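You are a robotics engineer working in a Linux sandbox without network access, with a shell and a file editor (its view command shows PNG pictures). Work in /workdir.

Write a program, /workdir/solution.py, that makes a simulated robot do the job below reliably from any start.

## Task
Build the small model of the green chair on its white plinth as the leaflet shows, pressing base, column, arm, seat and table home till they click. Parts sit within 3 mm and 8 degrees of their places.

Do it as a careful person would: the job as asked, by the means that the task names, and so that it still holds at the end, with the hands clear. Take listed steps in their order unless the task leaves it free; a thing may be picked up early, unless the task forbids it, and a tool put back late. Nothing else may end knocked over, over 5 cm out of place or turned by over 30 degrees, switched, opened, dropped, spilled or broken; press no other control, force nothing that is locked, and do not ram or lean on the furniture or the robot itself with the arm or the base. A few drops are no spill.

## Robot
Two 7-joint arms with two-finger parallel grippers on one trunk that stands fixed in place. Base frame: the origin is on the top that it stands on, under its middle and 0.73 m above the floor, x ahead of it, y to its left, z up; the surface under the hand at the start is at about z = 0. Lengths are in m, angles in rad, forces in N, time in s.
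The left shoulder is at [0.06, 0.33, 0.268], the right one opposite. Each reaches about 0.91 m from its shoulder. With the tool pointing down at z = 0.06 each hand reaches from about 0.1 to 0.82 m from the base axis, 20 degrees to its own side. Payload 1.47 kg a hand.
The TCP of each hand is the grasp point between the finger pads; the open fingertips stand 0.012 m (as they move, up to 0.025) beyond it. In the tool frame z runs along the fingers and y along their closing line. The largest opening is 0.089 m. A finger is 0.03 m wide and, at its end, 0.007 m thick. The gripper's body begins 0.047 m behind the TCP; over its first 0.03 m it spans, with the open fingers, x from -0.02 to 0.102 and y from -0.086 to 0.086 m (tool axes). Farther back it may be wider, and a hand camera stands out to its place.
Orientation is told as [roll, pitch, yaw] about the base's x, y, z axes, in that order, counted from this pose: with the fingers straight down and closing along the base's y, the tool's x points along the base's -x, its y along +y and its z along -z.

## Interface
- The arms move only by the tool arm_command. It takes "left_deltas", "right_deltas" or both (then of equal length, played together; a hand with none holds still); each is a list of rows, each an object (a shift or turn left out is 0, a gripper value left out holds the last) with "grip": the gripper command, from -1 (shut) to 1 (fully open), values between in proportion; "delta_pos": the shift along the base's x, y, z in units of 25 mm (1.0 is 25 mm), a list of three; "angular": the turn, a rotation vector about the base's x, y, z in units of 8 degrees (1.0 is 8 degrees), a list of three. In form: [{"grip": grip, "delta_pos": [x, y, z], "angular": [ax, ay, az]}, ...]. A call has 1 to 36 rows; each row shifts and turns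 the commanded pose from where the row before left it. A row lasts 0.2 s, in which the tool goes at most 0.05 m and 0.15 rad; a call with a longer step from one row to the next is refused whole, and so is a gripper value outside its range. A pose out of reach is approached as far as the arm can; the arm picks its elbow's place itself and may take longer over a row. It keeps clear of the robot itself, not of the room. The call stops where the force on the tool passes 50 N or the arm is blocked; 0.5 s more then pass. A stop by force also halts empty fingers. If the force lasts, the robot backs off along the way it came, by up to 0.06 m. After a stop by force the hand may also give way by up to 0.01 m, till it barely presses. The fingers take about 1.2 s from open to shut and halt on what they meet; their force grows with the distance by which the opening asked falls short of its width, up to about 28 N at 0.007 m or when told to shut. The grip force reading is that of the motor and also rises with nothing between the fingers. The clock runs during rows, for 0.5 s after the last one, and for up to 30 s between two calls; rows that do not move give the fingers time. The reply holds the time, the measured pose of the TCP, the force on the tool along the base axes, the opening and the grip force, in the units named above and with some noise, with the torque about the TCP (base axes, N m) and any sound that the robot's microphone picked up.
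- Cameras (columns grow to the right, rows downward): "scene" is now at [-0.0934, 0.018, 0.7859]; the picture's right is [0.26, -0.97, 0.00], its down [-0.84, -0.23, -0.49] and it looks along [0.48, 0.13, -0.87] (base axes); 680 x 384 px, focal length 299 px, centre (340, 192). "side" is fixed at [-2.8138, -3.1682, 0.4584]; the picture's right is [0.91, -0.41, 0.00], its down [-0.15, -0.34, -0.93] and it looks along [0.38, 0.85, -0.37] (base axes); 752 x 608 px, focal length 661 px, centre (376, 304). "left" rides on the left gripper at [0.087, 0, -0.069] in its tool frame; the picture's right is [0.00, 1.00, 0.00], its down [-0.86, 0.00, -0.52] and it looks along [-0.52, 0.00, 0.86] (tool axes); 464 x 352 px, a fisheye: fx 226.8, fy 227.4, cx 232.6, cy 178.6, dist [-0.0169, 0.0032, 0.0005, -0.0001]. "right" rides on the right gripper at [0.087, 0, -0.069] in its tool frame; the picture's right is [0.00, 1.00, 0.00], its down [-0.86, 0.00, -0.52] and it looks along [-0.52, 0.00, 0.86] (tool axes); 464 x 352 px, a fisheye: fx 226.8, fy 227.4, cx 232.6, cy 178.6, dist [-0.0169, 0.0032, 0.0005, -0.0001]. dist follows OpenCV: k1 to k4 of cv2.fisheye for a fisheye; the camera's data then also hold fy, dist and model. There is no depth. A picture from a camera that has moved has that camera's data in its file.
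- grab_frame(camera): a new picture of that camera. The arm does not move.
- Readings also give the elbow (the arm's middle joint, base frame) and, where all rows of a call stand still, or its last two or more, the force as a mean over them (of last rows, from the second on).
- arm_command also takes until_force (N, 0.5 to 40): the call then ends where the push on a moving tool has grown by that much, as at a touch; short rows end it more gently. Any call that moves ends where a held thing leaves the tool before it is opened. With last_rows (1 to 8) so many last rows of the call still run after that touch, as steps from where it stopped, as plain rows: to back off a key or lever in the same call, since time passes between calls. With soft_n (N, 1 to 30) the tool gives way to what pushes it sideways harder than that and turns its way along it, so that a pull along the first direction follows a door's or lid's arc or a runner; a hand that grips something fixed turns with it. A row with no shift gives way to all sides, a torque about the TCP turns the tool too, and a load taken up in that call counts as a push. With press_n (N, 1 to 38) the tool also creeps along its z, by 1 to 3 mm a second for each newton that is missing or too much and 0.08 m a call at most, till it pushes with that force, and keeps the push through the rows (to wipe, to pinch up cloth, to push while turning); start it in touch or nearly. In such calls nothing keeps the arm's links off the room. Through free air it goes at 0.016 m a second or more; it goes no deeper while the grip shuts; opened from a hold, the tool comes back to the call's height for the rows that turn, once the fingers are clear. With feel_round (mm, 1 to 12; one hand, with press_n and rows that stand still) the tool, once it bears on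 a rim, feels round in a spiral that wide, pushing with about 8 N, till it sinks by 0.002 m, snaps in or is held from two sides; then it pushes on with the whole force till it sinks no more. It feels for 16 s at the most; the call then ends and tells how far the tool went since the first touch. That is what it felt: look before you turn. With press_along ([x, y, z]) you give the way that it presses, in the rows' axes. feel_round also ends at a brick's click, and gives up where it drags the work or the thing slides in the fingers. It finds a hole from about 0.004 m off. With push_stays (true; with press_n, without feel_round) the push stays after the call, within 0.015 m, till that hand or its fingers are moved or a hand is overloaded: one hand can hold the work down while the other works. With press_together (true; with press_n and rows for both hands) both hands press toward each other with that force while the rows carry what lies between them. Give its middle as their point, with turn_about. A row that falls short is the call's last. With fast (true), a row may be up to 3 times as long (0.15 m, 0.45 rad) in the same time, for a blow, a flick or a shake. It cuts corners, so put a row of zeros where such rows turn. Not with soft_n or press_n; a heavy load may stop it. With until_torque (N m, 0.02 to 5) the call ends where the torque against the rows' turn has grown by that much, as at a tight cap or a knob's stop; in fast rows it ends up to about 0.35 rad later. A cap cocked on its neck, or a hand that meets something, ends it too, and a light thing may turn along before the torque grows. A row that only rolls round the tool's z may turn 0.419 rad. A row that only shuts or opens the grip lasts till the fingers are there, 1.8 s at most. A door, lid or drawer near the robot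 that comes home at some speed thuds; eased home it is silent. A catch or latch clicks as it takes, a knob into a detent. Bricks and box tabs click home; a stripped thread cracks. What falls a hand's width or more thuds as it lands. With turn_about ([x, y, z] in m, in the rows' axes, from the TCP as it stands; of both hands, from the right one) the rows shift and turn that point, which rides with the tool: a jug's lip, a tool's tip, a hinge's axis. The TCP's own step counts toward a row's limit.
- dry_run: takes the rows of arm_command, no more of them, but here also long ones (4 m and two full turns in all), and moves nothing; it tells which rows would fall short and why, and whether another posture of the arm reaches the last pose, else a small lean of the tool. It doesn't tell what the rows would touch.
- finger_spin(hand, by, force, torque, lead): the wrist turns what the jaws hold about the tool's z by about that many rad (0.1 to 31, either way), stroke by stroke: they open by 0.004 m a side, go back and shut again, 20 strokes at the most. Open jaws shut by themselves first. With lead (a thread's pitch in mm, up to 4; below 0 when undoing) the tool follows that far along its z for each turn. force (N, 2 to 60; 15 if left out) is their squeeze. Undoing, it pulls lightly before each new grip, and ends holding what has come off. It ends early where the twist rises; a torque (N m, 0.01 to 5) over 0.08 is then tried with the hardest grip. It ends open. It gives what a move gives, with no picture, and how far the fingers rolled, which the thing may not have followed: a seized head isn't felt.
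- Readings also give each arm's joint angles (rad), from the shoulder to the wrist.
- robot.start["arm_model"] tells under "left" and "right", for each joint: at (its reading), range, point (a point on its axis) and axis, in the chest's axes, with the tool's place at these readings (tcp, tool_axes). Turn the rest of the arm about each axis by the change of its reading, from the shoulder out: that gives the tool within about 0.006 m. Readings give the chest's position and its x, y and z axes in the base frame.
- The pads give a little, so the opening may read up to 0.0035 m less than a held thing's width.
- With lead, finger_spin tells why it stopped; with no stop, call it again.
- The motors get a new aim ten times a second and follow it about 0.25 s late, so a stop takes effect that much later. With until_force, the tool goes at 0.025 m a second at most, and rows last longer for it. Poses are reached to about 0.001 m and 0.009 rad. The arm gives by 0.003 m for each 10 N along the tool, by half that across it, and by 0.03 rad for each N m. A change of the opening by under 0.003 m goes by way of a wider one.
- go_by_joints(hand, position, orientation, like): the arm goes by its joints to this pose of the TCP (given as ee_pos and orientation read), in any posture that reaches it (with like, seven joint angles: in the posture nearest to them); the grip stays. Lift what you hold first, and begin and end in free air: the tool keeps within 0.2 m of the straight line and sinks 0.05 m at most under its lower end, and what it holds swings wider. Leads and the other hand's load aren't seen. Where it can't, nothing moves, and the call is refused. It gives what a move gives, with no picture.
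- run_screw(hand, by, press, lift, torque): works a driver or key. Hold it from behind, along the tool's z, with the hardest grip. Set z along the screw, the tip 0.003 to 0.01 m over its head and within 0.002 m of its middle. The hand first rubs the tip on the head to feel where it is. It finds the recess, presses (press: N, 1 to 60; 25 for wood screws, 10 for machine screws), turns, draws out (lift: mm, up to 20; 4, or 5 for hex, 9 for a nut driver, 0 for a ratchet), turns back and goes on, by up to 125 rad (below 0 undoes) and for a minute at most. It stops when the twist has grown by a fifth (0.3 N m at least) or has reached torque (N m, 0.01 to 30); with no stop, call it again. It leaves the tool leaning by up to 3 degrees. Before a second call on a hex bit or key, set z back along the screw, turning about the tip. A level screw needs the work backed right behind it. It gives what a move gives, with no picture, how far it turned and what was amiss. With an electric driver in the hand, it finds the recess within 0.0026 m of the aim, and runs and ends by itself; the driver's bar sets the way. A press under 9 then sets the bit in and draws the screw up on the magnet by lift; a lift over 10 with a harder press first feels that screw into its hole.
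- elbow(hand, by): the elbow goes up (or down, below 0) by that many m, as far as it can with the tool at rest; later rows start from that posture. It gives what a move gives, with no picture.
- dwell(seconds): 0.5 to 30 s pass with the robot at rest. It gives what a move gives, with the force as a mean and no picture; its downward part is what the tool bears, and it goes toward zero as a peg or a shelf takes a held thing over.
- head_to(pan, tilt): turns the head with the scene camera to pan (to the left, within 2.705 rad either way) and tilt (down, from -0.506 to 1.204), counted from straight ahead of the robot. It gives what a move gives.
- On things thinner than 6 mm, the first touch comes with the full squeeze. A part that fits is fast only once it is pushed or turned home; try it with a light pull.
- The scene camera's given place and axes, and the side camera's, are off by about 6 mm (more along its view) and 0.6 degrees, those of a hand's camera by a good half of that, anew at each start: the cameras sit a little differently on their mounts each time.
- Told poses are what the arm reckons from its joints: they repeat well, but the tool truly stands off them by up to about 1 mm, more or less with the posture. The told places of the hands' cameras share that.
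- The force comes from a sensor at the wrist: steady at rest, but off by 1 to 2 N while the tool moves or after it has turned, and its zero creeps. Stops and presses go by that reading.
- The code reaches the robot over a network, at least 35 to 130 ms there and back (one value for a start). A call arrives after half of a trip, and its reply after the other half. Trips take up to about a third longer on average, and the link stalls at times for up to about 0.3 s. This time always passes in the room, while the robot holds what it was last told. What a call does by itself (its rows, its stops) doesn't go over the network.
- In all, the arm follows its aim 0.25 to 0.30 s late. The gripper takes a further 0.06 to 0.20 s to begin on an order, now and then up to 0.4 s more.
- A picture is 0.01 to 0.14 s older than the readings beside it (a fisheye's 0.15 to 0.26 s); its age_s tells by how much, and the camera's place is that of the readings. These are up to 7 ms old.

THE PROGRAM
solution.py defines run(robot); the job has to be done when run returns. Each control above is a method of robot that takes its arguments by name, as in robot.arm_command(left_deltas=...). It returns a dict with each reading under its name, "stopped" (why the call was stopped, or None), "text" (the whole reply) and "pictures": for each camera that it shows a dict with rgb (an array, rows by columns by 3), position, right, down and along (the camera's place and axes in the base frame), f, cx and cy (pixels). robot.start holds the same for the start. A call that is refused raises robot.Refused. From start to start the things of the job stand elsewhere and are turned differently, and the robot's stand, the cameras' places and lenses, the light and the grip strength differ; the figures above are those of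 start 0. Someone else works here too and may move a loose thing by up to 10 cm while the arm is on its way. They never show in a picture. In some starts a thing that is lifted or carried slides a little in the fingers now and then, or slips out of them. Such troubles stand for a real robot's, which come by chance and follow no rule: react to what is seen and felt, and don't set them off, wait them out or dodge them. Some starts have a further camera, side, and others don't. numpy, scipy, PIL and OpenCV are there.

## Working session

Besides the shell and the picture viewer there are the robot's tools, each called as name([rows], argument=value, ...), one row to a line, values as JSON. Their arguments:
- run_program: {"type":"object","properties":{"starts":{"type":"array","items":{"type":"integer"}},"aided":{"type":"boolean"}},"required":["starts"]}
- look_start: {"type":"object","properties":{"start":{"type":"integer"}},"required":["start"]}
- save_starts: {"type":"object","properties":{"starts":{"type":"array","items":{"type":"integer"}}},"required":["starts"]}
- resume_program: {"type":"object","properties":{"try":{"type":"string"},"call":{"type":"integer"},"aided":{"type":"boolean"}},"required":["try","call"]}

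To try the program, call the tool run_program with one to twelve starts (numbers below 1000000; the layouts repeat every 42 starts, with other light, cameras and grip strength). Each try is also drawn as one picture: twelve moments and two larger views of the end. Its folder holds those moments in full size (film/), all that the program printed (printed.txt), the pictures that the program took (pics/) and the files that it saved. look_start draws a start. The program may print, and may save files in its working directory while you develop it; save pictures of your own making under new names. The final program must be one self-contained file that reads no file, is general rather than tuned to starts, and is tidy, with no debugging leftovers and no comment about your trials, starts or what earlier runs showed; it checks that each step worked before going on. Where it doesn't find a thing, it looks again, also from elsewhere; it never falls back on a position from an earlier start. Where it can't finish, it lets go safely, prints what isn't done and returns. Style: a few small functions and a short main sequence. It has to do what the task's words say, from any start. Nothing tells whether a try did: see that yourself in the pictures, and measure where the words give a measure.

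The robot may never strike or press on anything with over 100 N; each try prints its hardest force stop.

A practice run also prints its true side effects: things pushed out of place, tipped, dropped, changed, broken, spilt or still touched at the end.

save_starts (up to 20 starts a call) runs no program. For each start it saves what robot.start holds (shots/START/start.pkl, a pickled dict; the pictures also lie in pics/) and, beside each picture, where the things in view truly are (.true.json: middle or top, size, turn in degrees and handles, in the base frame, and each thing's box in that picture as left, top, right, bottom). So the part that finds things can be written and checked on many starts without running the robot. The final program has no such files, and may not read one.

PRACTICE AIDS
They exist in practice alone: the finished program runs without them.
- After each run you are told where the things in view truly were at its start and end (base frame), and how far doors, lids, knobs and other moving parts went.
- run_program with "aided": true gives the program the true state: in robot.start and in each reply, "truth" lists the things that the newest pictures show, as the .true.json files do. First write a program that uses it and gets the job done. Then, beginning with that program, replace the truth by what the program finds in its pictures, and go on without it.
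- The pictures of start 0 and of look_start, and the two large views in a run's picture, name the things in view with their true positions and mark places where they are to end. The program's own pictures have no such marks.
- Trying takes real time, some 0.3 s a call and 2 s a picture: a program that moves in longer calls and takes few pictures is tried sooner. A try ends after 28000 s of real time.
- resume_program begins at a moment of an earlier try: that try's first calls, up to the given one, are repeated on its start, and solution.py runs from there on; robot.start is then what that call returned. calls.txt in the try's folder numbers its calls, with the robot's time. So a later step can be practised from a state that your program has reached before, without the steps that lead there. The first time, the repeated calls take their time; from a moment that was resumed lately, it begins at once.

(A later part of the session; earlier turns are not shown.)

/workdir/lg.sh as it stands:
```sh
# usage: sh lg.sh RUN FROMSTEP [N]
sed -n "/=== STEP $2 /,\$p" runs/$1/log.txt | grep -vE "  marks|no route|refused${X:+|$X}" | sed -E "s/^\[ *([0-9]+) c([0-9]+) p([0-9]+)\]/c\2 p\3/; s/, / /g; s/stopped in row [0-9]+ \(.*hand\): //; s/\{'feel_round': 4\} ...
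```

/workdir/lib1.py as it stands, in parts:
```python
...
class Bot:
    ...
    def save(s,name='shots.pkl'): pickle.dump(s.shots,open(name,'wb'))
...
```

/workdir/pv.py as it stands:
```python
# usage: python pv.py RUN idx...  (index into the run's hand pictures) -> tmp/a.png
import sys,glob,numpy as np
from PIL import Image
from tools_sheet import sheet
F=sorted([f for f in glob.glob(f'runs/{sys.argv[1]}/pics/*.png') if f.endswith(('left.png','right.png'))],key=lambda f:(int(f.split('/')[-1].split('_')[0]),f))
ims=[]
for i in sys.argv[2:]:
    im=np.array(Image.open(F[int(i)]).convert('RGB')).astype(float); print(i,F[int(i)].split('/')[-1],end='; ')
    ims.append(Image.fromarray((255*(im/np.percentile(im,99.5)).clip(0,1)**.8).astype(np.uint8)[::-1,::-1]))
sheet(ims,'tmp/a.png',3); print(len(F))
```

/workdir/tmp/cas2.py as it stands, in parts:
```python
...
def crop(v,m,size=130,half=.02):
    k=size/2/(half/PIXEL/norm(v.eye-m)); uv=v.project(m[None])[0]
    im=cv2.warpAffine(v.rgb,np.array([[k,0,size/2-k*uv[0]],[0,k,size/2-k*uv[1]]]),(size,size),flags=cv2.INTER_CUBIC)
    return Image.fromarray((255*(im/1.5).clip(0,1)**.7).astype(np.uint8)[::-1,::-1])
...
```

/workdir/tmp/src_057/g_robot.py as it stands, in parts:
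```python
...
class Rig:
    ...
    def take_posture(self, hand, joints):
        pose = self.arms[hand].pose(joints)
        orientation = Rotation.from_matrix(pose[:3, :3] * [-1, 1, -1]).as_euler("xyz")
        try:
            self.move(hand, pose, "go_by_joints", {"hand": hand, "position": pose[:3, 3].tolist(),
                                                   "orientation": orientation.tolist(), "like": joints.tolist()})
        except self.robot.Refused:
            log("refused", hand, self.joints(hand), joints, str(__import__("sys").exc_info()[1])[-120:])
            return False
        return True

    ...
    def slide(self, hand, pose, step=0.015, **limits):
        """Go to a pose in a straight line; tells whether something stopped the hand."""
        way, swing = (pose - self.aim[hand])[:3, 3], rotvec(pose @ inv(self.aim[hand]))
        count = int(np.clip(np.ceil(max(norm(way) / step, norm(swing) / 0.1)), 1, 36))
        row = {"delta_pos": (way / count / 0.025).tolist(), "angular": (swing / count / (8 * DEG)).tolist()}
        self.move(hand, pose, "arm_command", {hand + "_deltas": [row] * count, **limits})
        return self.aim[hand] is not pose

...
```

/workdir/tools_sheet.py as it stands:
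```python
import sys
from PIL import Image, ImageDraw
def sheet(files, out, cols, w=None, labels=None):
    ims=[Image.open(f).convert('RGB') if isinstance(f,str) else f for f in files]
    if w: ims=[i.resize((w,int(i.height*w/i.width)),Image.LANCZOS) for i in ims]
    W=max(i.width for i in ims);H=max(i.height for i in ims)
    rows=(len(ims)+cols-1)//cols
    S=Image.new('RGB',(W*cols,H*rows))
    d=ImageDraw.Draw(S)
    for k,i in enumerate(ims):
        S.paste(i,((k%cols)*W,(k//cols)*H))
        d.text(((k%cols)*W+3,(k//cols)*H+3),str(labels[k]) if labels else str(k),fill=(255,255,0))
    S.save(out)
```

```bash
cd /workdir && cat src/e_parts.py; python - <<'E'
from PIL import Image
import numpy as np
ims=[]
for n,box in (('856_right',(100,60,330,260)),('868_right',(100,60,330,260)),('871_right',(130,80,360,280))):
    im=Image.open(f'runs/057_start394960/pics/{n}.png').convert('RGB').rotate(180).crop(box).resize((690,600),Image.LANCZOS)
    a=np.array(im)/255.; ims.append((a**.6*255).astype(np.uint8))
Image.fromarray(np.hstack(ims)).save('tmp/a.png')
E
```

```text
# ---------------------------------------------------------------- the kit (mm, each part as it stands when built in)

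CUPS = [(80 * np.cos(k * 72 * DEG), 80 * np.sin(k * 72 * DEG)) for k in range(5)]
SWING = np.array([-0.8, 0.6, 0])
BOARD = 12
CARDS = ("sign", "tablet")
HOLDER = (-103.9, -4.9)
# Rows across the seat's shell, front edge first: x, z, half width, and how far its sides bend away in x and z.
SEAT_ROWS = np.array([
    (-69.6, 9.4, 47.7, 1.2, 2.2), (-64.4, 13.2, 55.5, 0.5, 1.5), (-56.2, 15.4, 60.1, -0.2, 1.8),
    (-29.5, 14, 59.9, -3.6, 5.1), (6.1, 11.2, 59.2, -6.3, 8.3), (34.8, 12.1, 57.9, -9, 9.9),
    (50.2, 17.5, 56.4, -12.3, 9.3), (60.3, 31.4, 52.6, -14.9, 8.5), (63.5, 50.3, 53.8, -14.3, 6.4),
    (69.1, 77.1, 55.3, -10.6, 3.2), (74.3, 106.3, 53.5, -6, 0.3), (76.8, 114.2, 51.7, -5.5, 0.1),
    (80, 119.3, 46, -4.9, -0.3)])


def seat_point(row, side):
    x, z, width, dx, dz = (np.interp(row, range(len(SEAT_ROWS)), column) for column in SEAT_ROWS.T)
    return np.array([x + side ** 2 * dx, side * width, z + side ** 2 * dz])


def seat_normal(row, side):
    return unit(np.cross(seat_point(row + 0.5, side) - seat_point(row - 0.5, side),
                         seat_point(row, side + 0.1) - seat_point(row, side - 0.1)))


def seat_shape():
    patches = [[seat_point(r, s) + seat_normal(r, s) * skin
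                for r in (row, row + 1) for s in (side, side + 1 / 3) for skin in (-1.3, 1.3)]
               for row in range(len(SEAT_ROWS) - 1) for side in np.arange(-3, 3) / 3]
    return Shape(patches, [box((-7.5, 7.5), (-7.5, 7.5), (0, 8)), box((-28, 32), (-24, 24), (7, 9))], 4)


def star_shape():
    leg = np.r_[box([9], (-3.5, 3.5), (19, 33.4)), box([80], (-3.5, 3.5), (2, 8.6))]
    legs = [apply(turn(Z * k * 72 * DEG), leg) for k in range(5)]
    return Shape([post(11.4, 13, 44), post(7, 0, 13)] + legs + [post(5.7, 0, 10.3, cup) for cup in CUPS])


def arm_shape():
    path = [SWING * out + Z * up for out, up in [(8, 4.2), (90, 4.2), (97.1, 7.1), (100, 14.2), (100, 68)]]
    return Shape([box((-8, 8), (-8, 8), (0, 8)), post(5.8, 67.5, 81, SWING * 100)]
                 + [rod(a, b, 3.3) for a, b in zip(path, path[1:])], [post(3, 81, 89, SWING * 100)])


def table_shape():
    plate = np.concatenate([post(5, 8.5, 15, (x, y)) for x in (-85.5, 5) for y in (-117, 10)])
    return Shape([plate, post(13, -1, 15, HOLDER), box((-6.5, 6.5), (-6.5, 6.5), (0, 10))])


def plinth_shape():
    fittings = [post(12, 16, 20.5, cup) for cup in CUPS] + [post(3, 16, 40), box((-105, -93), (-35, 35), (16, 23.5))]
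    return Shape([box((-111, 101), (-109, 109), (15.5, 16))], [box((-111, 101), (-109, 109), (0, 15.5))] + fittings, 4)


def holder_shapes():
    board = Shape([box((-142, 142), (-100, 100), (0, 12))],
                  [box((38, 100), (-32, 9), (12, 25)), box((-47, -27), (60, 80), (12, 26)), post(4, 12, 28, (-42, -72))], 4)
    rails = [box((-28, 49), (y - 4, y + 4), (12, 28)) for y in (-15, -100)]
    slots = [box((x - 7, x + 7), (47, 117), (12, 20)) for x in (-46, 2)]
    rings = [post(12, 12, 15, (0, 45 * k)) for k in range(-2, 3)]
    return [board, Shape([box((-22, 22), (-110, 110), (0, 12))], rings, 4),
            Shape([box((-62, 62), (-127, 127), (0, 12))], rails + slots, 4)]


class Thing:
    """Something on the bench, with the tone that tells it from the rest. Its pose is None till it is found."""

    def __init__(self, name, shape, tone, pose=None):
        self.name, self.shape, self.tone, self.pose = name, shape, tone, pose

    def points(self):
        return apply(self.pose, self.shape.points)

    def distance(self, points):
        return self.shape.distance(apply(inv(self.pose), points))

    def overlaps(self, planes):
        """How far it reaches beyond each of some planes."""
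        return -(self.points() @ planes[:, :3].T + planes[:, 3]).min(0, initial=0)

    def middle(self, pose=None):
        return apply(self.pose if pose is None else pose, self.shape.middle[None])[0]


class Part(Thing):
    """A loose part of the model.

    `rests` are the sides that it may be set down on, `folds` is in how many ways it fits when turned about its
    axis, and `looks` is in how many it looks the same. `depth` (mm) is how far it slides into its place.
    `twins` are turns after which it could be mistaken for itself.
    """

    def __init__(self, name, shape, tone, grasps, rests=(-Z,), folds=1, looks=None, depth=9, clicks=False, twins=()):
        super().__init__(name, shape, tone)
        self.twins = twins
        self.rests, self.folds, self.looks, self.depth, self.clicks = rests, folds, looks or folds, depth * MM, clicks
        self.grasps = list(grasps)
        self.target, self.sure, self.failures, self.misses = np.eye(4), 0, 0, []

    @functools.cache
    def allows(self, index):
        """Whether the part's own shape leaves room for one of its grasps."""
        grasp = self.grasps[index]
        return gripper(grasp.width + 4 * MM).distance(apply(inv(grasp.first), self.shape.points)).min() > 0

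    def guesses(self, count):
        """Upright or on any face of its hull, turned any way."""
        hull = ConvexHull(self.shape.corners)
        sides = np.diff(hull.points[hull.simplices], axis=1)
        areas = norm(np.cross(sides[:, 0], sides[:, 1]))
        down = hull.equations[RANDOM.choice(len(areas), count, p=areas / areas.sum()), :3]
        tilts = unit(np.cross(down + 1e-6 * X, -Z)) * np.arccos(-down[:, 2:]) * (RANDOM.random((count, 1)) < 0.6)
        return Rotation.from_rotvec(RANDOM.uniform(-np.pi, np.pi, (count, 1)) * Z) * Rotation.from_rotvec(tilts)

    def resting(self, down):
        """The pose, about the origin, in which it comes to rest when it is set on one of its sides."""
        centre, faces = self.shape.points.mean(0), ConvexHull(self.shape.corners).equations
        for _ in range(9 * (self.looks < ROUND)):
            down = faces[np.argmin(faces[:, :3] @ down / (faces[:, :3] @ centre + faces[:, 3])), :3]
        pose = turn(unit(np.cross(down + 1e-6 * X, -Z)) * np.arccos(-down[2])) @ shift(-centre)
        return shift(-Z * apply(pose, self.shape.corners)[:, 2].min()) @ pose


# A `firm` grasp bears the press into place; a `propped` one is lowered till the pads' edges rest on the part.
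# `first` is the tool's pose on the part till the fingers shut, and `pose` is that once it hangs between them.
Grasp = collections.namedtuple("Grasp", "first pose width cost firm propped")


def pinches(point, along, closing, width, leans, depths, sides=(0,), rolls=(0,), cost=0.0, firm=True, propped=False):
    """Grasps (mm, degrees) whose pads meet a point at some depth from their tips and some way to their side.

    The hand is first rolled about the direction `along`, then leaned away from it.
    """
    for roll, lean in itertools.product(rolls, leans):
        pose = tool_pose(np.multiply(point, MM), along, closing) @ turn(Z * roll * DEG) @ turn(Y * lean * DEG)
        for depth, side in itertools.product(depths, sides):
            tool = pose @ shift(-side * MM, 0, depth * MM - fingertip(width * MM))
            for flip in (1, -1):
                risk = cost + (side / 13) ** 2 + 0.15 * abs(depth - depths[0])
                yield Grasp(*[tool * [flip, flip, 1, 1]] * 2, width * MM, risk, firm, propped)


def fan(most, step=15, middle=0):
    return range(middle - most, middle + most + (most < 180), step)


def card(name, tone, thickness, length, height, folds):
    grasps = [*pinches((0, 0, height - 7), -Z, X, thickness, fan(45), (8,)),
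              *pinches((0, 0, height - 5), -Z, Y, length, fan(180, 10), (2, 0.5), (-10, 0, 10), cost=1)]
    for side in (1, -1):  # where it lies flat, the pads' corners take it aslant
        grasps += pinches((side * (0.4 - thickness / 2), 0, height - 5), -Z, Y, length, np.multiply((35, 45, 55), side),
                          [0], [14.5 * side], cost=1)
    shape = Shape([box((-thickness / 2, thickness / 2), (-length / 2, length / 2), (0, height))])
    return Part(name, shape, tone, grasps, folds=folds)


def castor():
    hood = lathe([(3.8, 0.2), (6.4, 3), (8.1, 7), (8.1, 8.7), (7.3, 12), (5.9, 15)])
    grasps = [*pinches((0, 0, 9), -Z, Y, 16.7, range(0, 190, 10), (2.5, 0.5), (-11, -7, 0, 7, 11)),
              *pinches((0, 0, 12), -Z, Y, 16.7, range(0, 80, 10), (2.5, 1), (-12, -7, 7, 12), cost=0.7),
              *pinches((0, 0, 19), -Z, Y, 4.4, range(0, 80, 10), (2,), (-12, -7, 0, 7, 12), cost=1.6),
              *pinches((0, 0, 10), X, Z, 22, fan(45), (2,), (-11, 0, 11), fan(75), cost=2, firm=False)]
    return Part("castor", Shape([hood], [post(2.2, 0, 21.7)], 1.5), "black", grasps, (-Z, unit(0.45 * X - Z), X), ROUND, depth=6)


def star_base():
    grasps = list(pinches((0, 0, 40), -Z, Y, 22.7, fan(45), (5,), rolls=fan(12, 12)))
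    grasps += pinches((55, 0, 12), -Z, Y, 7, fan(180), (6, 3), cost=1.5)
    return Part("star base", star_shape(), "dark", grasps, folds=5, clicks=True)


def column():
    shape = Shape([post(6, 0, 46)], [post(4, 46, 60), post(7, 60, 63), box((-3.5, 3.5), (-3.5, 3.5), (63, 79))])
    grasps = [*pinches((0, 0, 73), -Z, Y, 7.2, range(0, 100, 10), (6, 3, 1), (-11, -7, 0, 7, 11)),
              *pinches((0, 0, 25), X, Y, 12.2, fan(45), (3,), (-11, 0, 11), cost=1, firm=False),
              *pinches((0, 0, 39.5), X, Z, 79, fan(45), (2,), (-11, 0, 11), cost=2, firm=False)]
    return Part("column", shape, "dark", grasps, (X,), folds=4, looks=ROUND, depth=27, clicks=True, twins=half_turns(23 * Z, [X]))


def swing_arm():
    grasps = list(pinches(SWING * 30 + Z * 4.2, SWING, Z, 6.8, fan(40, 10, 90), (3, 1.5), (-8, 0, 8), fan(180)))
    for out, up, axis, width in [(15, 4.2, SWING, 8), (65, 4.2, SWING, 6.8), (100, 42, Z, 6.8), (100, 74, Z, 11.6)]:
        grasps += pinches(SWING * out + Z * up, axis, np.cross(Z, SWING), width, fan(90, 15, 90), (width / 2, 1.5), (-9, 0, 9),
                          fan(180), cost=0.5, firm=False)
    twins = half_turns(SWING * 47 + Z * 42, [Z, SWING]) + half_turns(SWING * 100 + Z * 4.2, [Z - SWING])
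    return Part("swing arm", arm_shape(), "dark", grasps, depth=18, clicks=True, twins=twins + [a @ twins[2] for a in twins[:2]])


def seat():
    back = turn(Y * 17.7 * DEG)[:3]
    grasps = [*pinches((74.2, 0, 108), -back[:, 2], back[:, 0], 5, fan(45), (16, 10, 4)),
              *pinches((-60, 0, 13.5), X + 0.12 * Z, Z, 6, fan(30), (12,), cost=1.5, firm=False)]
    for row, side in itertools.product((3, 4.4, 8.5, 9.5), (-0.85, 0.85)):
        inward = seat_point(row, 0.8 * side) - seat_point(row, 1.2 * side)
        grasps += pinches(seat_point(row, side), inward, seat_normal(row, side), 5, fan(45), (8,), cost=1.5, firm=False)
    for grasp, angle in itertools.product(grasps, (-28, 28, -45, 45)):
        slant = shift(Z * 0.016) @ turn(X * angle * DEG) @ shift(Z * -0.016)
        grasps.append(Grasp(grasp.pose @ slant, grasp.pose, 0.43 * MM * abs(angle), grasp.cost + (angle / 20) ** 2, False, False))
    return Part("seat", seat_shape(), "green", grasps, clicks=True, twins=half_turns((52, 0, 12), [Z - 0.77 * X]))


def table():
    grasps = [*pinches((-90, HOLDER[1], 16.5), -Z - X, Y, 26.3, [0], [22], [-16.5], cost=-1.5, propped=True),
              *pinches((*HOLDER, 10), -Z, Y, 26.3, fan(180, 10), (7, 4, 2), (-10, -5, 5, 10), fan(30, 10), firm=False)]
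    return Part("table", table_shape(), "dark", grasps, clicks=True, twins=half_turns((-40, -53.5, 12), [X, Y, Z]))


def bottle():
    shape = Shape([lathe([(8.1, 0), (9.1, 1.5), (9.1, 26.7), (4.1, 36.8)])], [post(3.8, 36.8, 45)])
    grasps = [*pinches((0, 0, 22), -Z, Y, 18.4, range(0, 130, 10), (6, 3), (-11, -7, 0, 7, 11)),
              *pinches((0, 0, 6), -Z, Y, 18.4, fan(30, 15, 90), (5,), (-11, 0, 11), cost=1, firm=False),
              *pinches((0, 0, 22.5), X, Z, 45, fan(45), (5, 2), (-11, 0, 11), cost=1, firm=False)]
    return Part("bottle", shape, "blue", grasps, (-Z, X), ROUND, depth=14, twins=half_turns(17 * Z, [X]))


def kit():
    return [seat(), table(), star_base(), card("sign", "red", 3.6, 60, 30, 2), card("tablet", "grey", 4, 53, 35, 1),
            bottle(), swing_arm(), column(), *[castor() for _ in CUPS]]


def fixtures():
    leaflet = Shape([[(x, y, 2 * x) for x in (0, 25) for y in (-210, 210)] + [(25, 0, 0)]],
                    [[(x, y, z) for x, z in [(-1, 0), (-1, 10), (135, 270), (195, 0)] for y in (-210, 210)]], 7)
    return [Thing("leaflet", leaflet, "white"),
            *[Thing(name, shape, "oak") for name, shape in zip(("parts board", "strip", "table rest"), holder_shapes())]]


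SCREEN = Thing("screen", Shape([box((1.9, 2), (-24, 24), (3, 32))]), "screen")
# Points that tell which way round a part lies: on the lettering, the screen, the cup and the chrome end.
MARKS = {"sign": box((-1.8, 1.8), range(-18, 19, 3), [19]), "tablet": box([2], range(-18, 19, 3), [17.5]),
         "table": post(7, -1, 15, HOLDER), "column": lathe([(3, z) for z in range(56, 78, 4)], sides=6)}
# The sockets and slots that the holders have for parts: the holder, and the place on it.
SOCKETS = {"column": ("parts board", (-37, 70, 12)), "sign": ("table rest", (-46, 82, 12)),
           "tablet": ("table rest", (2, 82, 12))}
# Parts that merely stand in the model, by the part after which they cannot be set right any more.
COVERED = {"star base": ("sign", "castor"), "table": ("sign",)}
# The leaflet's steps: the part, what it goes on, and the place on that.
STEPS = [("sign", "plinth", (-99.2, 0, 15.5)), *[("castor", "plinth", (*cup, 16)) for cup in CUPS],
         ("star base", "plinth", (0, 0, 31)), ("column", "star base", (0, 0, 18.3)),
         ("swing arm", "column", (0, 0, 62)), ("seat", "swing arm", (0, 0, 8.7)), ("table", "swing arm", (-79.3, 60.6, 80.5)),
         ("tablet", "table", (-82.2, -67.5, 10)), ("bottle", "table", (*HOLDER, 1.5))]
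```

View /workdir/tmp/a.png

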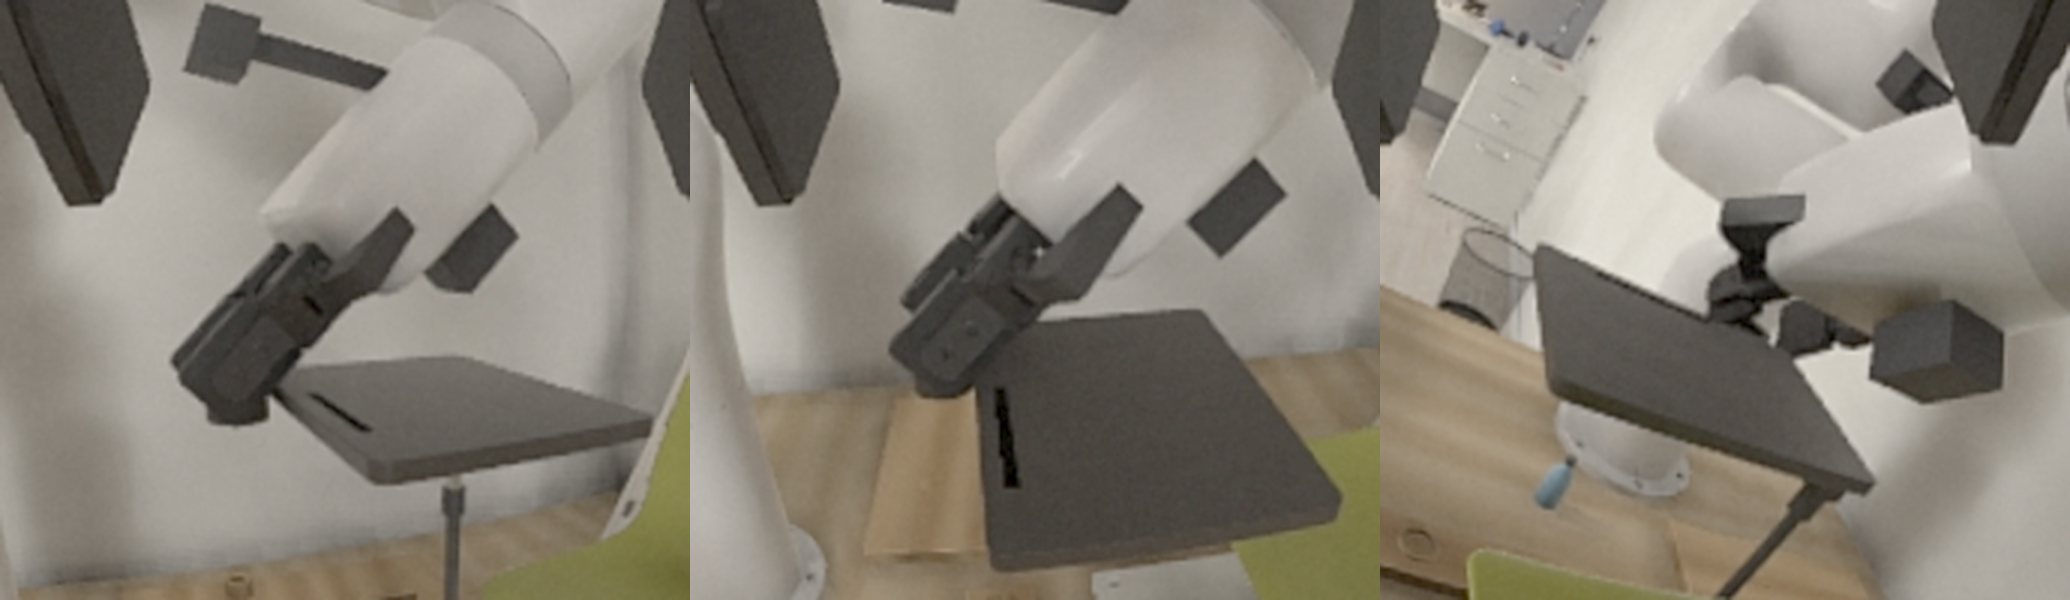

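```bash
cd /workdir; grep -rh -o ".\{60\}left the tool.\{20\}" runs/*/printed.txt | sort | uniq -c | sort -rn | head -5; python -c "
for n in (650063,394960,748236): print(n, n%42)"; ls -d runs/*start29 runs/*start71 runs/*start113 2>/dev/null; cat off.py | head -70; cat why2.py | head -50; grep -n "^LIFT\|^SPARE\|def behind\|def above\|SPARE" src/a_geom.py src/b_shape.py
```

```text
      1 .3  0.8] 22.7 stopped in row 1 (right hand): the held thing left the tool; the commanded pose
650063 29
394960 34
748236 6
runs/050_start29
runs/053_start29
import pickle, numpy as np, cv2, sys, time, types, glob, os
from PIL import Image
from tools_sheet import sheet
def _f(x):
    if isinstance(x,np.ndarray) and x.shape==(4,4): return '<%s %s>'%(np.round(x[:3,3]*1e3,1).tolist(),np.round(rotvec(x)/DEG,1).tolist())
    if isinstance(x,np.ndarray): return str(np.round(x,3).tolist())
    if isinstance(x,(float,np.floating)): return '%.4g'%x
    return str(x)
VERBOSE=[0]
def log(*a):
    if VERBOSE[0]: print(*map(_f,a))
def say(*a): print(*map(_f,a))
for f in sorted(glob.glob('/workdir/src/*.py')): exec(compile(open(f).read(),f,'exec'))
np.set_printoptions(precision=2,suppress=True,linewidth=200)
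def shots(run):
    out=[]
    with open(f'/workdir/runs/{run}/shots.pkl','rb') as f:
        while 1:
            try: out.append(pickle.load(f))
            except EOFError: return out
def pin_y(run):
    i=int(run.split('start')[1])%42
    return .104+{25:50,9:400,**{k:100 for k in (2,3,6,13,22,34,37)},**{k:200 for k in (30,31,41)}}.get(i,0)/1e3
def load(run,idx=None):
    S=shots(run); r0=dict(S[0]['read']); r0.setdefault('arm_model',pickle.load(open('/workdir/shots/0/start.pkl','rb'))['arm_model'])
    r0['pictures']={**pickle.load(open('/workdir/shots/0/start.pkl','rb'))['pictures'],**({s['hand']:s['pic'] for s in S[:2]} if S[0]['hand']!=S[1]['hand'] else {})}
    rig=Rig(types.SimpleNamespace(start=r0)); V=[]
    for i,s in enumerate(S):
        if idx is not None and i not in idx: continue
        rig.reading=s['read']; v=rig.view(s['hand'],s['pic']); v.raw=s['pic']['rgb']; v.s=s; v.n=i; V.append(v)
    if os.path.exists(f'/workdir/tmp/{run}.mount'):
        for h,m in pickle.load(open(f'/workdir/tmp/{run}.mount','rb')).items(): rig.cameras[h].mount=m
    return rig,V
def truths(V):
    out=[]
    for v in V[::-1]:
        for t in v.s['truth'] or []:
            if not any(o['name']==t['name'] and norm(np.subtract(o['centre'],t['centre']))<(.012 if 'castor' in t['name'] or 'marker' in t['name'] else .2) for o in out): out.append(t)
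    return out
def overlay(v,thing,pose,size=300,others=(),zoom=1.15):
    p,o,e,c=outline_errors(thing,pose,v,2,others); uv=v.project(apply(pose,thing.shape.corners))
    m=(uv.min(0)+uv.max(0))/2; k=size/(np.ptp(uv,axis=0).max()*zoom+8)
    im=cv2.warpAffine(v.raw,np.array([[k,0,size/2-k*m[0]],[0,k,size/2-k*m[1]]]),(size,size),flags=cv2.INTER_CUBIC)
    im=(255*(im/max(np.percentile(im,99),1)).clip(0,1)**.75).astype(np.uint8)
    for q,ee,cc in zip((v.project(p)-m)*k+size/2,e,c): cv2.circle(im,q.round().astype(int),1,(0,255,0) if abs(ee)<1 and cc>.4 else (255,0,0),-1)
    return Image.fromarray(im)
SURVEYS=[os.path.basename(p) for p in sorted(glob.glob('/workdir/runs/02[45]_*'))]
class _U(pickle.Unpickler):
    def persistent_load(s,n): return globals()[n]
def state(run,k,idx=()):
    S=shots(run); rig,_=load(run,[]); *T,d=_U(open(f'/workdir/runs/{run}/state{k}.pkl','rb')).load(); rig.__dict__.update(d)
    fresh=[Thing("plinth", plinth_shape(), "white")]+fixtures()+kit(); rig.things=[]; V={}
    for name,pose,shape,extra in T:
        t=Thing(name,shape,None) if shape else fresh.pop([f.name for f in fresh].index(name)); t.pose=pose; t.__dict__.update(extra); rig.things.append(t); rig.built.update({STEPS[k]:t for k in extra.get('step',[])})
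    for i in idx:
        s=S[i]; rig.reading=s['read']; v=rig.view(s['hand'],s['pic']); v.raw=s['pic']['rgb']; v.s=s; v.n=i; V[i]=v
    return rig,V
def P(x,y,z,*r): return shift(np.array([x,y,z])*MM)@turn(np.array(r or (0,0,0))*DEG)
def lean(T): return '%d°'%round(np.arccos(np.clip(-T[2,2],-1,1))/DEG)
# usage: python why2.py RUN STEP name "x,y,z,rx,ry,rz" [plan]
from why import *
def setup(run,k,name,pose):
    rig,_=state(run,k); d=dummy(run); d.park(*HANDS); d.things,d.built,d.parked=rig.things,rig.built,d.parked
    p=next(t for t in loose_parts(d) if t.name.startswith(name) and (name!='table' or t.name=='table'))
    if pose is not None: p.pose=pose
    st=next(s for s in STEPS if s[0]==p.name and s not in d.built); p.target=d.things[0].pose.copy(); p.target[:3,3]=apply(named(d,st[1]).pose,np.multiply([st[2]],MM))
    return d,p
def why(rig,p):
    for h in HANDS:
        r=rooms_without(rig,p)[h]; R=collections.defaultdict(list)
        for i,g in enumerate(p.grasps):
          if p.allows(i):
            for pose in turns(p.pose,p.looks): k,nm,v=stage(r,pose@g.first,g.width+SPARE/2); R[k,nm].append(v)
        print(h,', '.join('%s %d (%.0f)'%(k[1],len(v),max(v)*1e3) for k,v in sorted(R.items())))
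if __name__=='__main__':
    rig,p=setup(sys.argv[1],int(sys.argv[2]),sys.argv[3],P(*eval(sys.argv[4]))); why(rig,p); print('effort',effort(rig,p,p.pose),rig.walls[:,3])
    if sys.argv[5:]:
        t=time.time(); m,f=_plan(rig,p) if 0 else off.__dict__['plan'](rig,p); print(OUT,time.time()-t)
src/a_geom.py:27:SPARE = 0.01  # how much wider than a part the fingers open
src/a_geom.py:28:LIFT = 0.045
src/a_geom.py:89:def behind(tool, way=0.05):
src/a_geom.py:93:def above(pose, way=LIFT):
```

```bash
cd /workdir && awk '{if($4=="grab_frame"){g++} else if($4!="dwell"){ if($4!=p){printf "\n%s %ss g%d %s",$1,$2,g,$4} else if($4!="go_by_joints") printf "+"; p=$4}}' runs/057_start650063/calls.txt | sed 's/go_by_joints/J/;s/arm_command/A/' | paste -sd' ' | fold -w 200 | tail -7
```

```text
 1 3.7s g0 J 96 161.4s g29 A 97 163.1s g29 J 101 168.0s g30 A+++ 105 175.4s g30 J 119 191.9s g33 A+++ 123 202.0s g33 J 137 224.6s g35 A 138 226.2s g35 J 157 258.7s g39 A 158 261.0s g39 J 162 266.6s g4
0 A+++ 166 273.9s g40 J 181 297.2s g43 A+++ 185 307.0s g43 J 190 315.9s g44 A 191 317.9s g44 J 212 359.3s g48 A 213 361.6s g48 J 217 367.2s g49 A+++ 221 374.3s g49 J 235 392.7s g52 A+++ 239 406.6s g52
 J 244 413.7s g53 A 245 415.5s g53 J 377 641.9s g88 A 378 644.3s g88 J 382 649.1s g89 A+++ 386 657.1s g89 J 393 668.4s g90 A+++ 397 679.0s g90 J 403 691.6s g91 A 404 693.1s g91 J 422 725.4s g95 A 423 
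728.1s g95 J 427 734.1s g96 A+++ 431 741.8s g96 J 444 758.2s g99 A+++ 448 770.0s g99 J 454 779.2s g100 A 455 781.9s g100 J 480 823.9s g106 A 481 826.9s g106 J 484 830.2s g107 A+++ 488 838.3s g107 J 49
3 845.8s g108 A+++ 497 855.8s g108 J 512 882.2s g111 A 513 884.2s g111 J 741 1279.3s g175 A 742 1281.9s g175 J 747 1289.2s g176 A++++++ 754 1302.6s g176 J 768 1326.3s g179 A 769 1329.2s g179 J 890 153
8.0s g211 A 891 1541.1s g211 J 910 1570.4s g215 A 911 1572.8s g215 J
```

```bash
cd /workdir && cat why.py | head -50; sh lg.sh 053_start29 5 | cut -c1-220 | head -40; grep -n "^plinth\|^parts board" runs/05[03]_start29/printed.txt | cut -c1-200; python pv.py 057_start650063 55 56 57 58 113 114 115 116 117
```

```text
# usage: python why.py RUN:part[:n]   which constraint blocks the take
from tplan import *
def stage(r,tool,w):
    c=apply(tool,gripper(w).corners)
    if c[:,2].min()<.0005: return 0,'bench',c[:,2].min()
    if r.wall_gap(c).min()<.0005: return 1,'wall',r.wall_gap(c).min()
    g=r.thing_gaps(tool,w).min(initial=1)
    if g<.0005: return 2,'things',g
    g=r.hand_gap(tool,w)
    if g<.0005: return 3,'robot',g
    Q=r.arm.postures(tool)
    if not len(Q): return 4,'ik',0
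    a=r.arm_gap(Q)
    if a.max()<ARM_GAP: return 5,'arm',a.max()
    if not list(r.postures(tool,w)): return 6,'own',max(r.hand_gap(tool,w,q) for q in Q)
    if not working_posture(r,tool,w): return 7,'ends',min(r.hand_gap(e,w) for e in (behind(tool),above(tool)))
    return 8,'OK',0
if __name__=='__main__':
  for a in sys.argv[1:]:
    run,name,*n=a.split(':'); rig=dummy(run); rig.park(*HANDS); ps=[t for t in rig.things if t.name.startswith(name) and (name!='table' or t.name=='table')]
    p=ps[int(n[0])] if n else ps[0]; order=[s[0] for s in STEPS]
    rig.things=[t for t in rig.things if t.name not in order[:order.index(p.name)]]
    for h in HANDS:
        r=rig.surroundings(h,[p],True); R=collections.defaultdict(list); S=Site({'left':r},p,turns(p.pose,p.looks))
        for i,g in enumerate(p.grasps):
          if np.isfinite(S.costs[i]).any() and p.allows(i):
            for pose in turns(p.pose,p.looks): k,nm,v=stage(r,pose@g.first,g.width+SPARE/2); R[k,nm].append(v)
        print(a,h,', '.join('%s %d (%.0f)'%(k[1],len(v),max(v)*1e3) for k,v in sorted(R.items())))
c57 p10 === STEP 5 castor cpu 12.57
c72 p13 castor 0.30 0.83 <[277.7 477.4 0.5] [8.3 -10.1 124.2]>
c72 p13 move castor True 2.52 right take 0.89 35° leave -0.25 10° -0.00 <[-3.0 0.0 42.4] [-0.0 -170.0 -0.0]> <[434.8 27.1 16.0] [-0.0 0.0 119.8]>
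c80 p14 pregrasp 0.67 [0.9 -2.4 -0.0] t33/0
c83 p14 width 0 0.00
c85 p14 FAILED the fingers did not close on the castor as they should 
c100 p17 castor 0.06 0.70 <[275.2 483.2 0.7] [17.8 6.0 67.1]>
c100 p17 FAILED no hand can grasp the castor 
c163 p37 seat 0.65 0.92 <[424.9 337.1 17.7] [0.1 -0.8 0.2]>
c163 p37 table 0.64 0.79 <[326.0 -162.8 20.4] [-0.2 -1.2 -0.1]>
c163 p37 star base 0.66 0.82 <[432.4 -151.8 -2.7] [-0.1 -0.3 -70.7]>
c163 p37 tablet 0.88 0.92 <[277.0 -86.7 12.0] [-0.0 -0.0 -0.0]>
c163 p37 bottle 0.29 0.67 <[145.3 6.1 -4.5] [0.9 -0.1 102.3]>
c163 p37 swing arm 0.38 0.91 <[139.9 256.2 9.9] [22.3 103.7 -94.5]>
c163 p37 column 0.38 0.73 <[325.4 417.7 12.0] [-0.0 -0.0 0.0]>
c163 p37 castor 0.22 0.74 <[279.6 484.5 -0.7] [3.4 -22.4 54.7]>
c163 p37 FAILED the castor had to be searched for 
c174 p40 castor 0.20 0.78 <[277.6 482.6 -0.4] [7.4 2.7 -91.2]>
c185 p43 column 0.50 0.77 <[324.3 418.0 12.0] [-0.0 -0.0 0.1]>
c185 p43 move column False 3.62 left take 0.99 10° leave 1.56 10° 0 <[3.2 0.0 91.2] [179.3 -0.0 -15.7]> <[278.0 363.2 12.0] [0.0 0.0 -3.3]>
c192 p44 pregrasp 0.64 [0.3 0.0 0.5] t0/0
c195 p44 width 0.00 0.00
c201 p45 in hand 0.76 0.77 <[-1.2 -0.0 0.1] [0.2 1.0 -0.0]>
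c201 p45    vs truth [0.7 -0.5 -0.0] t1/0
c203 p45 lowered [-0.21 -0.13 0.05] [-0.1 0.2 0.2]
c216 p48 column 0.43 0.85 <[278.6 365.1 10.3] [1.3 -0.1 0.2]>
c236 p51 castor 0.10 0.80 <[276.7 483.0 -0.1] [5.6 -1.4 102.0]>
c236 p51 move castor True 5.21 left take 2.55 30° leave 0.20 30° -0.00 <[21.6 0.0 32.5] [173.9 -0.0 -46.6]> <[434.8 27.1 16.0] [-0.0 -0.0 -120.2]>
c243 p52 pregrasp 0.61 [1.2 -0.7 -0.2] t0/0
c246 p52 width 0.00 0.00
c257 p54 in hand 0.36 0.83 <[-2.7 0.3 -0.5] [0.0 2.5 -0.0]>
c257 p54    vs truth [0.1 -0.5 0.2] t2/0
c259 p54 lowered [0.37 0.24 3.24] [-0.2 0.0 -0.1]
c260 p54 felt 2 [-2.12 0.34 0.24] [0.66 -0.27 1.69] [0.7 0.7 1.5] sank
c266 p55   stem 1.00 [[-1.5 -0.0 0.0]]
c279 p57 check 0.75 [1.3 1.1 -0.2] t0/0
c279 p57 sits? sign [0.21 2.37 0.28] 0.34
c283 p58   stem 1.15 [[-2.0 0.5 0.0]]
c288 p59   stem 1.17 [[-2.5 1.5 0.0]]
c292 p60   stem 1.19 [[-2.5 -0.0 0.0]]
55 287_right.png; 56 291_right.png; 57 296_right.png; 58 301_right.png; 113 565_left.png; 114 568_left.png; 115 571_left.png; 116 576_left.png; 117 581_left.png; 240
```

View /workdir/tmp/a.png

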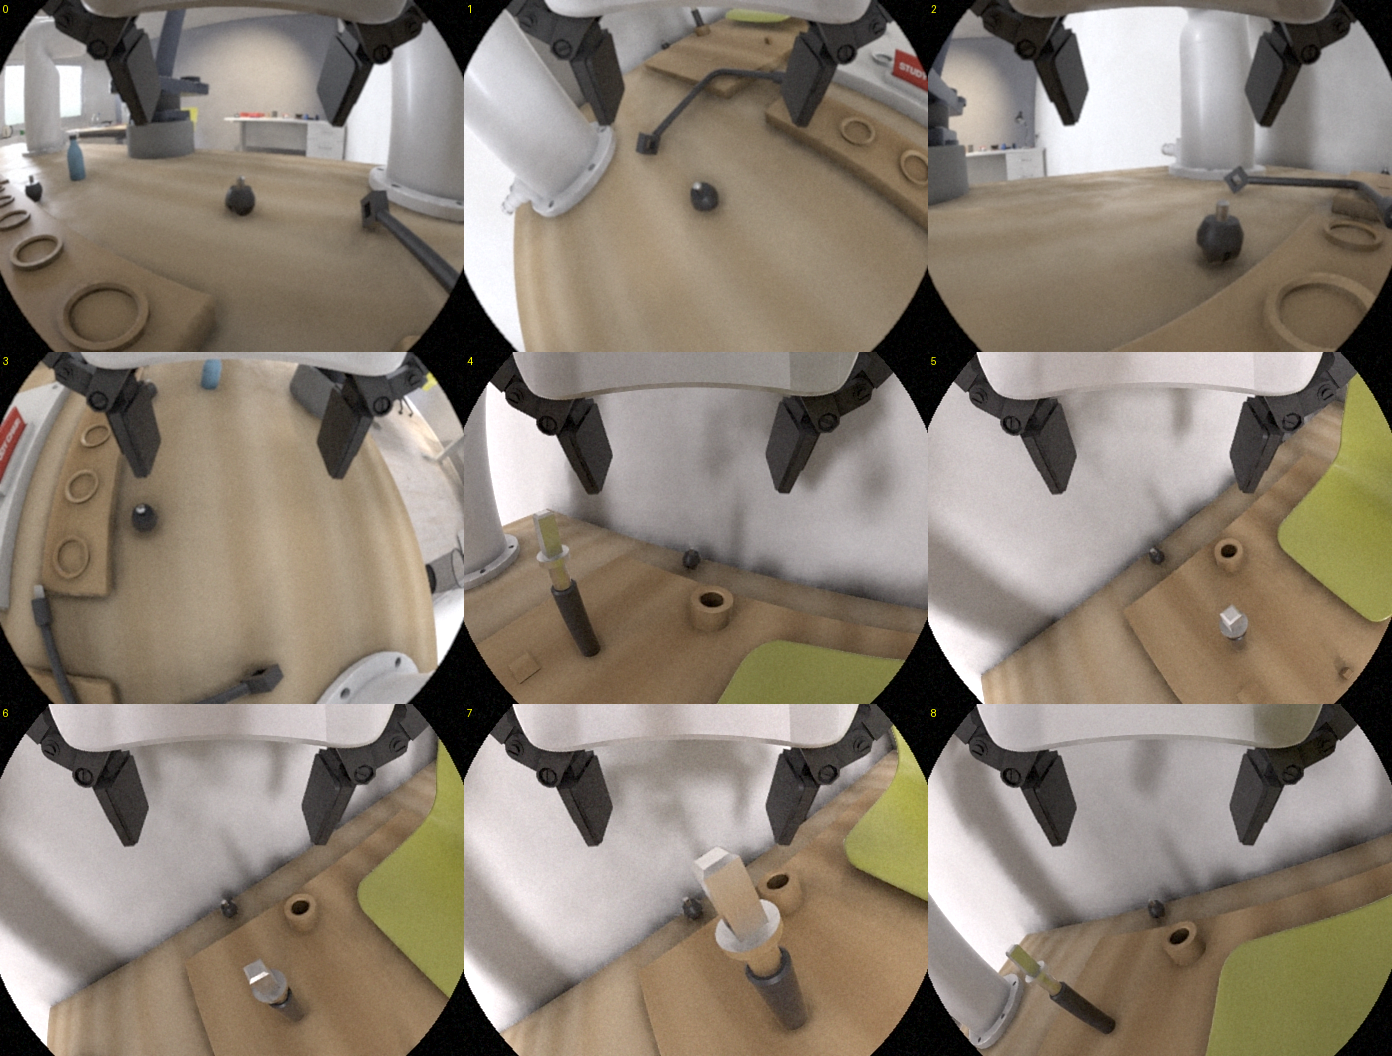

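```bash
cd /workdir && grep -h " plinth" runs/05[03]_start29/printed.txt | cut -c1-200; echo; for f in runs/05[0-4]_*/printed.txt; do grep -m1 " plinth" $f | sed 's/.*<\[\([^]]*\)\].*> /\1 /' | tr -d '[]' | awk '{printf "%.0f/%.0f ", $4*1000-$1, $5*1000-$2}'; done; echo; grep -n "def find_walls" -A32 src/f_find.py; cat tplan.py | head -60; grep -n "class Camera" -A62 src/c_view.py
```

```text
41:def find_walls(views):
42-    """Planes along the far and the left edge of the bench's wooden top."""
43-    cells = lattice((0.1, -0.7, 0), (1.1, 1.2, 0), 5 * MM)[:, :, 0]
44-    wood = seen(views, [tones(view.rgb)["wood"] for view in views], [view.clear for view in views], cells) > 0.5
45-    patches = ndimage.label(ndimage.binary_opening(wood, np.ones((7, 7))))[0]
46-    large = (patches > 0) & (np.bincount(patches.ravel())[patches] > 600)
47-    far, left = cells[large.sum(1) > 15, 0, 0].max(), cells[0, large.sum(0) > 25, 1].max()
48-    return np.array([[-1, 0, 0, far - 0.005], [0, -1, 0, left - 0.005]])
49-
50-
51-def find_clutter(views, low, high, known):
52-    """Tall things that are no part of the kit: no view shows the bench or a known thing through them."""
53-    points = lattice((*low[:2], 0.06), (*high[:2], 0.3), 8 * MM)
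54-    images = [(1 - tones(view.rgb)["wood"]) * (1 - cover(view, known)) for view in views]
55-    solid = np.ones(points.shape[:3], bool)
56-    for level in range(points.shape[2]):
57-        below = solid[..., level].copy()
58-        solid[below, level:] = seen(views, images, [view.clear for view in views], points[below, level])[:, None] > 0.85
59-    patches, count = ndimage.label(solid[..., 0], np.ones((3, 3)))
60-    for patch in range(1, count + 1):
61-        cloud = points[solid & (patches == patch)[..., None]]
62-        if cloud[:, 2].max() > 0.1:
63-            corners = (np.r_[cloud, cloud * (X + Y)][:, None] / MM + box((-9, 9), (-9, 9), [9])).reshape(-1, 3)
64-            yield Thing("clutter", Shape([corners[ConvexHull(corners).vertices]], spacing=8), None, np.eye(4))
65-
66-
67-def find_fixture(thing, views, low, high, others):
68-    """The pose of something that lies flat on the bench, facing the robot: its tone inside, another round it."""
69-    cells, reach = lattice((*low[:2], 0.0119), (*high[:2], 0.0119), 2 * MM)[:, :, 0], 0.24
70-    votes = [np.where(cover(view, others), -1, 2 * match[thing.tone] - match["wood"] - match["white"])
71-             for view in views for match in [tones(view.rgb)]]
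72-    votes = seen(views, votes, [view.clear for view in views], cells)
73-    votes, best = np.maximum(votes, np.median(votes)), []
# offline: plan all steps for surveyed layouts with a kinematic dummy (no pictures)
from off import *
import off
from off import _f
G=off.__dict__; VERBOSE[0]='-v' in sys.argv
def dummy(run):
    rig,_=load(run,[]); rig.reading=dict(rig.reading)
    if os.path.exists(f'runs/{run}/state0.pkl'): rig,_=state(run,0); rig.reading=dict(rig.reading); rig.parked={}
    else:
        *T,rig.walls=pickle.load(open(f'tmp/{run}.found','rb')); fresh=[Thing("plinth", plinth_shape(), "white")]+fixtures()+kit()
        for name,pose,c in T:
            t=Thing(name,Shape([c],spacing=8),None) if c is not None else fresh.pop([f.name for f in fresh].index(name)); t.pose=pose; t.sure=.8; rig.things.append(t)
        low,high=bench_box(rig,0)
        rig.things.append(Thing("unseen", Shape([box((200, 750), (-300, -20), (0, 190))], spacing=15), None, shift(Y * low[1])))
        rig.model = Thing("model", Shape([box((-300, 125), (-125, 140), (0, 240))]), None, rig.things[0].pose)
    def setq(h,q):
        T=rig.arms[h].pose(q); rig.reading.update({h+'_ee_pos':T[:3,3],h+'_orientation':Rotation.from_matrix(T[:3,:3]*[-1,1,-1]).as_euler('xyz'),h+'_joint angles':q}); rig.aim[h]=T
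        for hh,(p,g) in rig.loads.items(): p.pose=rig.pose(hh)@inv(g)
    def swing(h,q): setq(h,q); rig.n+=1; return True
    def slide(h,pose,*a,**k):
        Q=rig.arms[h].postures(pose,0); setq(h,Q[norm(Q-rig.joints(h)).argmin()]); rig.clicks+=1; return False
    def grip(h,w,rest=0): rig.reading[h+'_grip_width']=w or rig.want; return w or rig.want
    def picture(h): return types.SimpleNamespace(eye=(rig.pose(h)@CAMERA)[:3,3])
    rig.swing,rig.slide,rig.grip,rig.picture,rig.n=swing,slide,grip,picture,0
    return rig
OUT=[]
def locate(rig,part):
    n=len(look(rig,part,3))
    if n<3: OUT.append(f'({n} views)')
def measure_grasp(rig,hand,k):
    n=len(look(rig,rig.loads[hand][0],k,taken=[rig.picture(hand)]))
    if n<2 and k: OUT.append(f'({rig.loads[hand][0].name[:4]} own)')
    return rig.loads[hand][1]
_plan=plan
def plan(rig,part,aside=False,**k):
    t=time.time(); m,f=_plan(rig,part,aside,**k); rig.want=m.grasp.width if m else 0
    if not(m and f and m.cost<2.5 and time.time()-t<8): OUT.append(part.name+('' if f else '*' if aside else '~')+(' %.1f%s %s/%s t%d'%(m.cost,m.hand[0],lean(m.take.tool),lean(m.leave.tool),np.arccos(m.leave.part[2,2])/DEG) if m else ' NONE')+' %ds'%(time.time()-t))
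    return m,f
_log=log
def log(*a):
    _log(*a)
    if a[0] in('FAILED','no route'): OUT.append(f'[{a[0]} {a[1]}]')
    if a[0]=='dragged': OUT.append(f'DRAG {a[1]} {_f(a[2])} {_f(a[3])}')
G.update(locate=locate,measure_grasp=measure_grasp,plan=plan,log=log,agreement=lambda *a:1,fit=lambda *a,**k:a[1],vs_truth=lambda *a:'',press_home=lambda *a:True,check=lambda *a:True,MAXFAIL=2)
if __name__=='__main__':
  for run in [a for a in sys.argv[1:] if a!='-v'] or SURVEYS:
    rig=dummy(run); OUT.clear(); t0=time.time()
    try:
        build(rig,STEPS)
    except Failed as e: OUT.append('STOP '+str(e))
    print(run,'%ds %d swings:'%(time.time()-t0,rig.n),' | '.join(OUT),flush=True)
40:class Camera:
41-    """How a hand's camera sits on its mount, and its colour cast. The open, dark grey pads give a first measure."""
42-
43-    def __init__(self, picture):
44-        self.mount, self.white = np.eye(4), np.full(3, np.median(picture["rgb"]), np.float32)
45-        view = View(picture, self)
46-        view.told = CAMERA
47-        pad = box((-15.4, 13.5), (44.9, 53), (-26, 11.5))
48-        pads = Thing("pads", Shape([pad, pad * [1, -1, 1]]), "dark")
49-        error = fit(pads, np.eye(4), [view], reaches=(16, 12, 7, 4, 2, 2), doubt=(0.01, 1e-5))
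50-        self.mount = inv(CAMERA) @ inv(error) @ CAMERA
51-        faces = box(np.arange(-8, 8), (-45, 45), np.arange(-18, 4)) * MM
52-        self.white = sample(picture["rgb"], view.project(faces)).mean(0) * [2.3, 2.35, 2.3]
53-
54-    def balanced(self, rgb):
55-        """A picture without colour cast, in which the bench's brightness is 1."""
56-        rgb = cv2.GaussianBlur((rgb / self.white).astype(np.float32), (0, 0), 0.6)
57-        wood = (abs(rgb[..., 0] / (rgb[..., 2] + 0.01) - 1.7) < 0.4) & (rgb[..., 1] > 0.2)
58-        return rgb / np.percentile(rgb[wood, 1], 60) if wood.mean() > 0.05 else rgb
59-
60-
61-class View:
62-    """A picture of a hand's fisheye camera. `clear` marks where it shows nothing of the robot; `free` is how far."""
63-
64-    def __init__(self, picture, camera):
65-        self.camera, self.told = camera, tool_pose(picture["position"], picture["along"], picture["down"])
66-        self.focal, self.centre = np.array([picture["f"], picture["fy"]]), np.array([picture["cx"], picture["cy"]])
67-        self.bend = [*picture["dist"][::-1], 1]
68-        self.grey, self.rgb = cv2.cvtColor(picture["rgb"], cv2.COLOR_RGB2GRAY), camera.balanced(picture["rgb"])
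69-        self.clear = cv2.circle(np.zeros(self.grey.shape, np.float32), self.centre.astype(int), 226, 1, -1)
70-        self.free = 9 * self.clear
71-
72-    @property
73-    def pose(self):
74-        return self.told @ self.camera.mount
75-
76-    @property
77-    def eye(self):
78-        return self.pose[:3, 3]
79-
80-    def project(self, points):
81-        local = apply(inv(self.pose), points)
82-        radius = np.hypot(local[..., 0], local[..., 1]) + 1e-12
83-        angle = np.arctan2(radius, local[..., 2])
84-        scale = angle * np.polyval(self.bend, np.minimum(angle, 1.5) ** 2) / radius
85-        return local[..., :2] * scale[..., None] * self.focal + self.centre
86-
87-    def shows(self, points):
88-        return sample(self.clear, self.project(np.atleast_2d(points))).mean()
89-
90-    def rays(self, pixels):
91-        """Directions in the camera's own frame."""
92-        flat = (pixels - self.centre) / self.focal
93-        angle = norm(flat)
94-        for _ in range(4):
95-            angle = norm(flat) / np.polyval(self.bend, angle ** 2)
96-        return np.concatenate([unit(flat) * np.sin(angle)[..., None], np.cos(angle)[..., None]], -1)
97-
98-    def pixel_rays(self):
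99-        """Directions in the base frame through every other pixel."""
100-        return self.rays(np.mgrid[:self.grey.shape[1]:2, :self.grey.shape[0]:2].T + 0.5) @ self.pose[:3, :3].T
101-
102-    def mask_robot(self, grippers, spheres):
```

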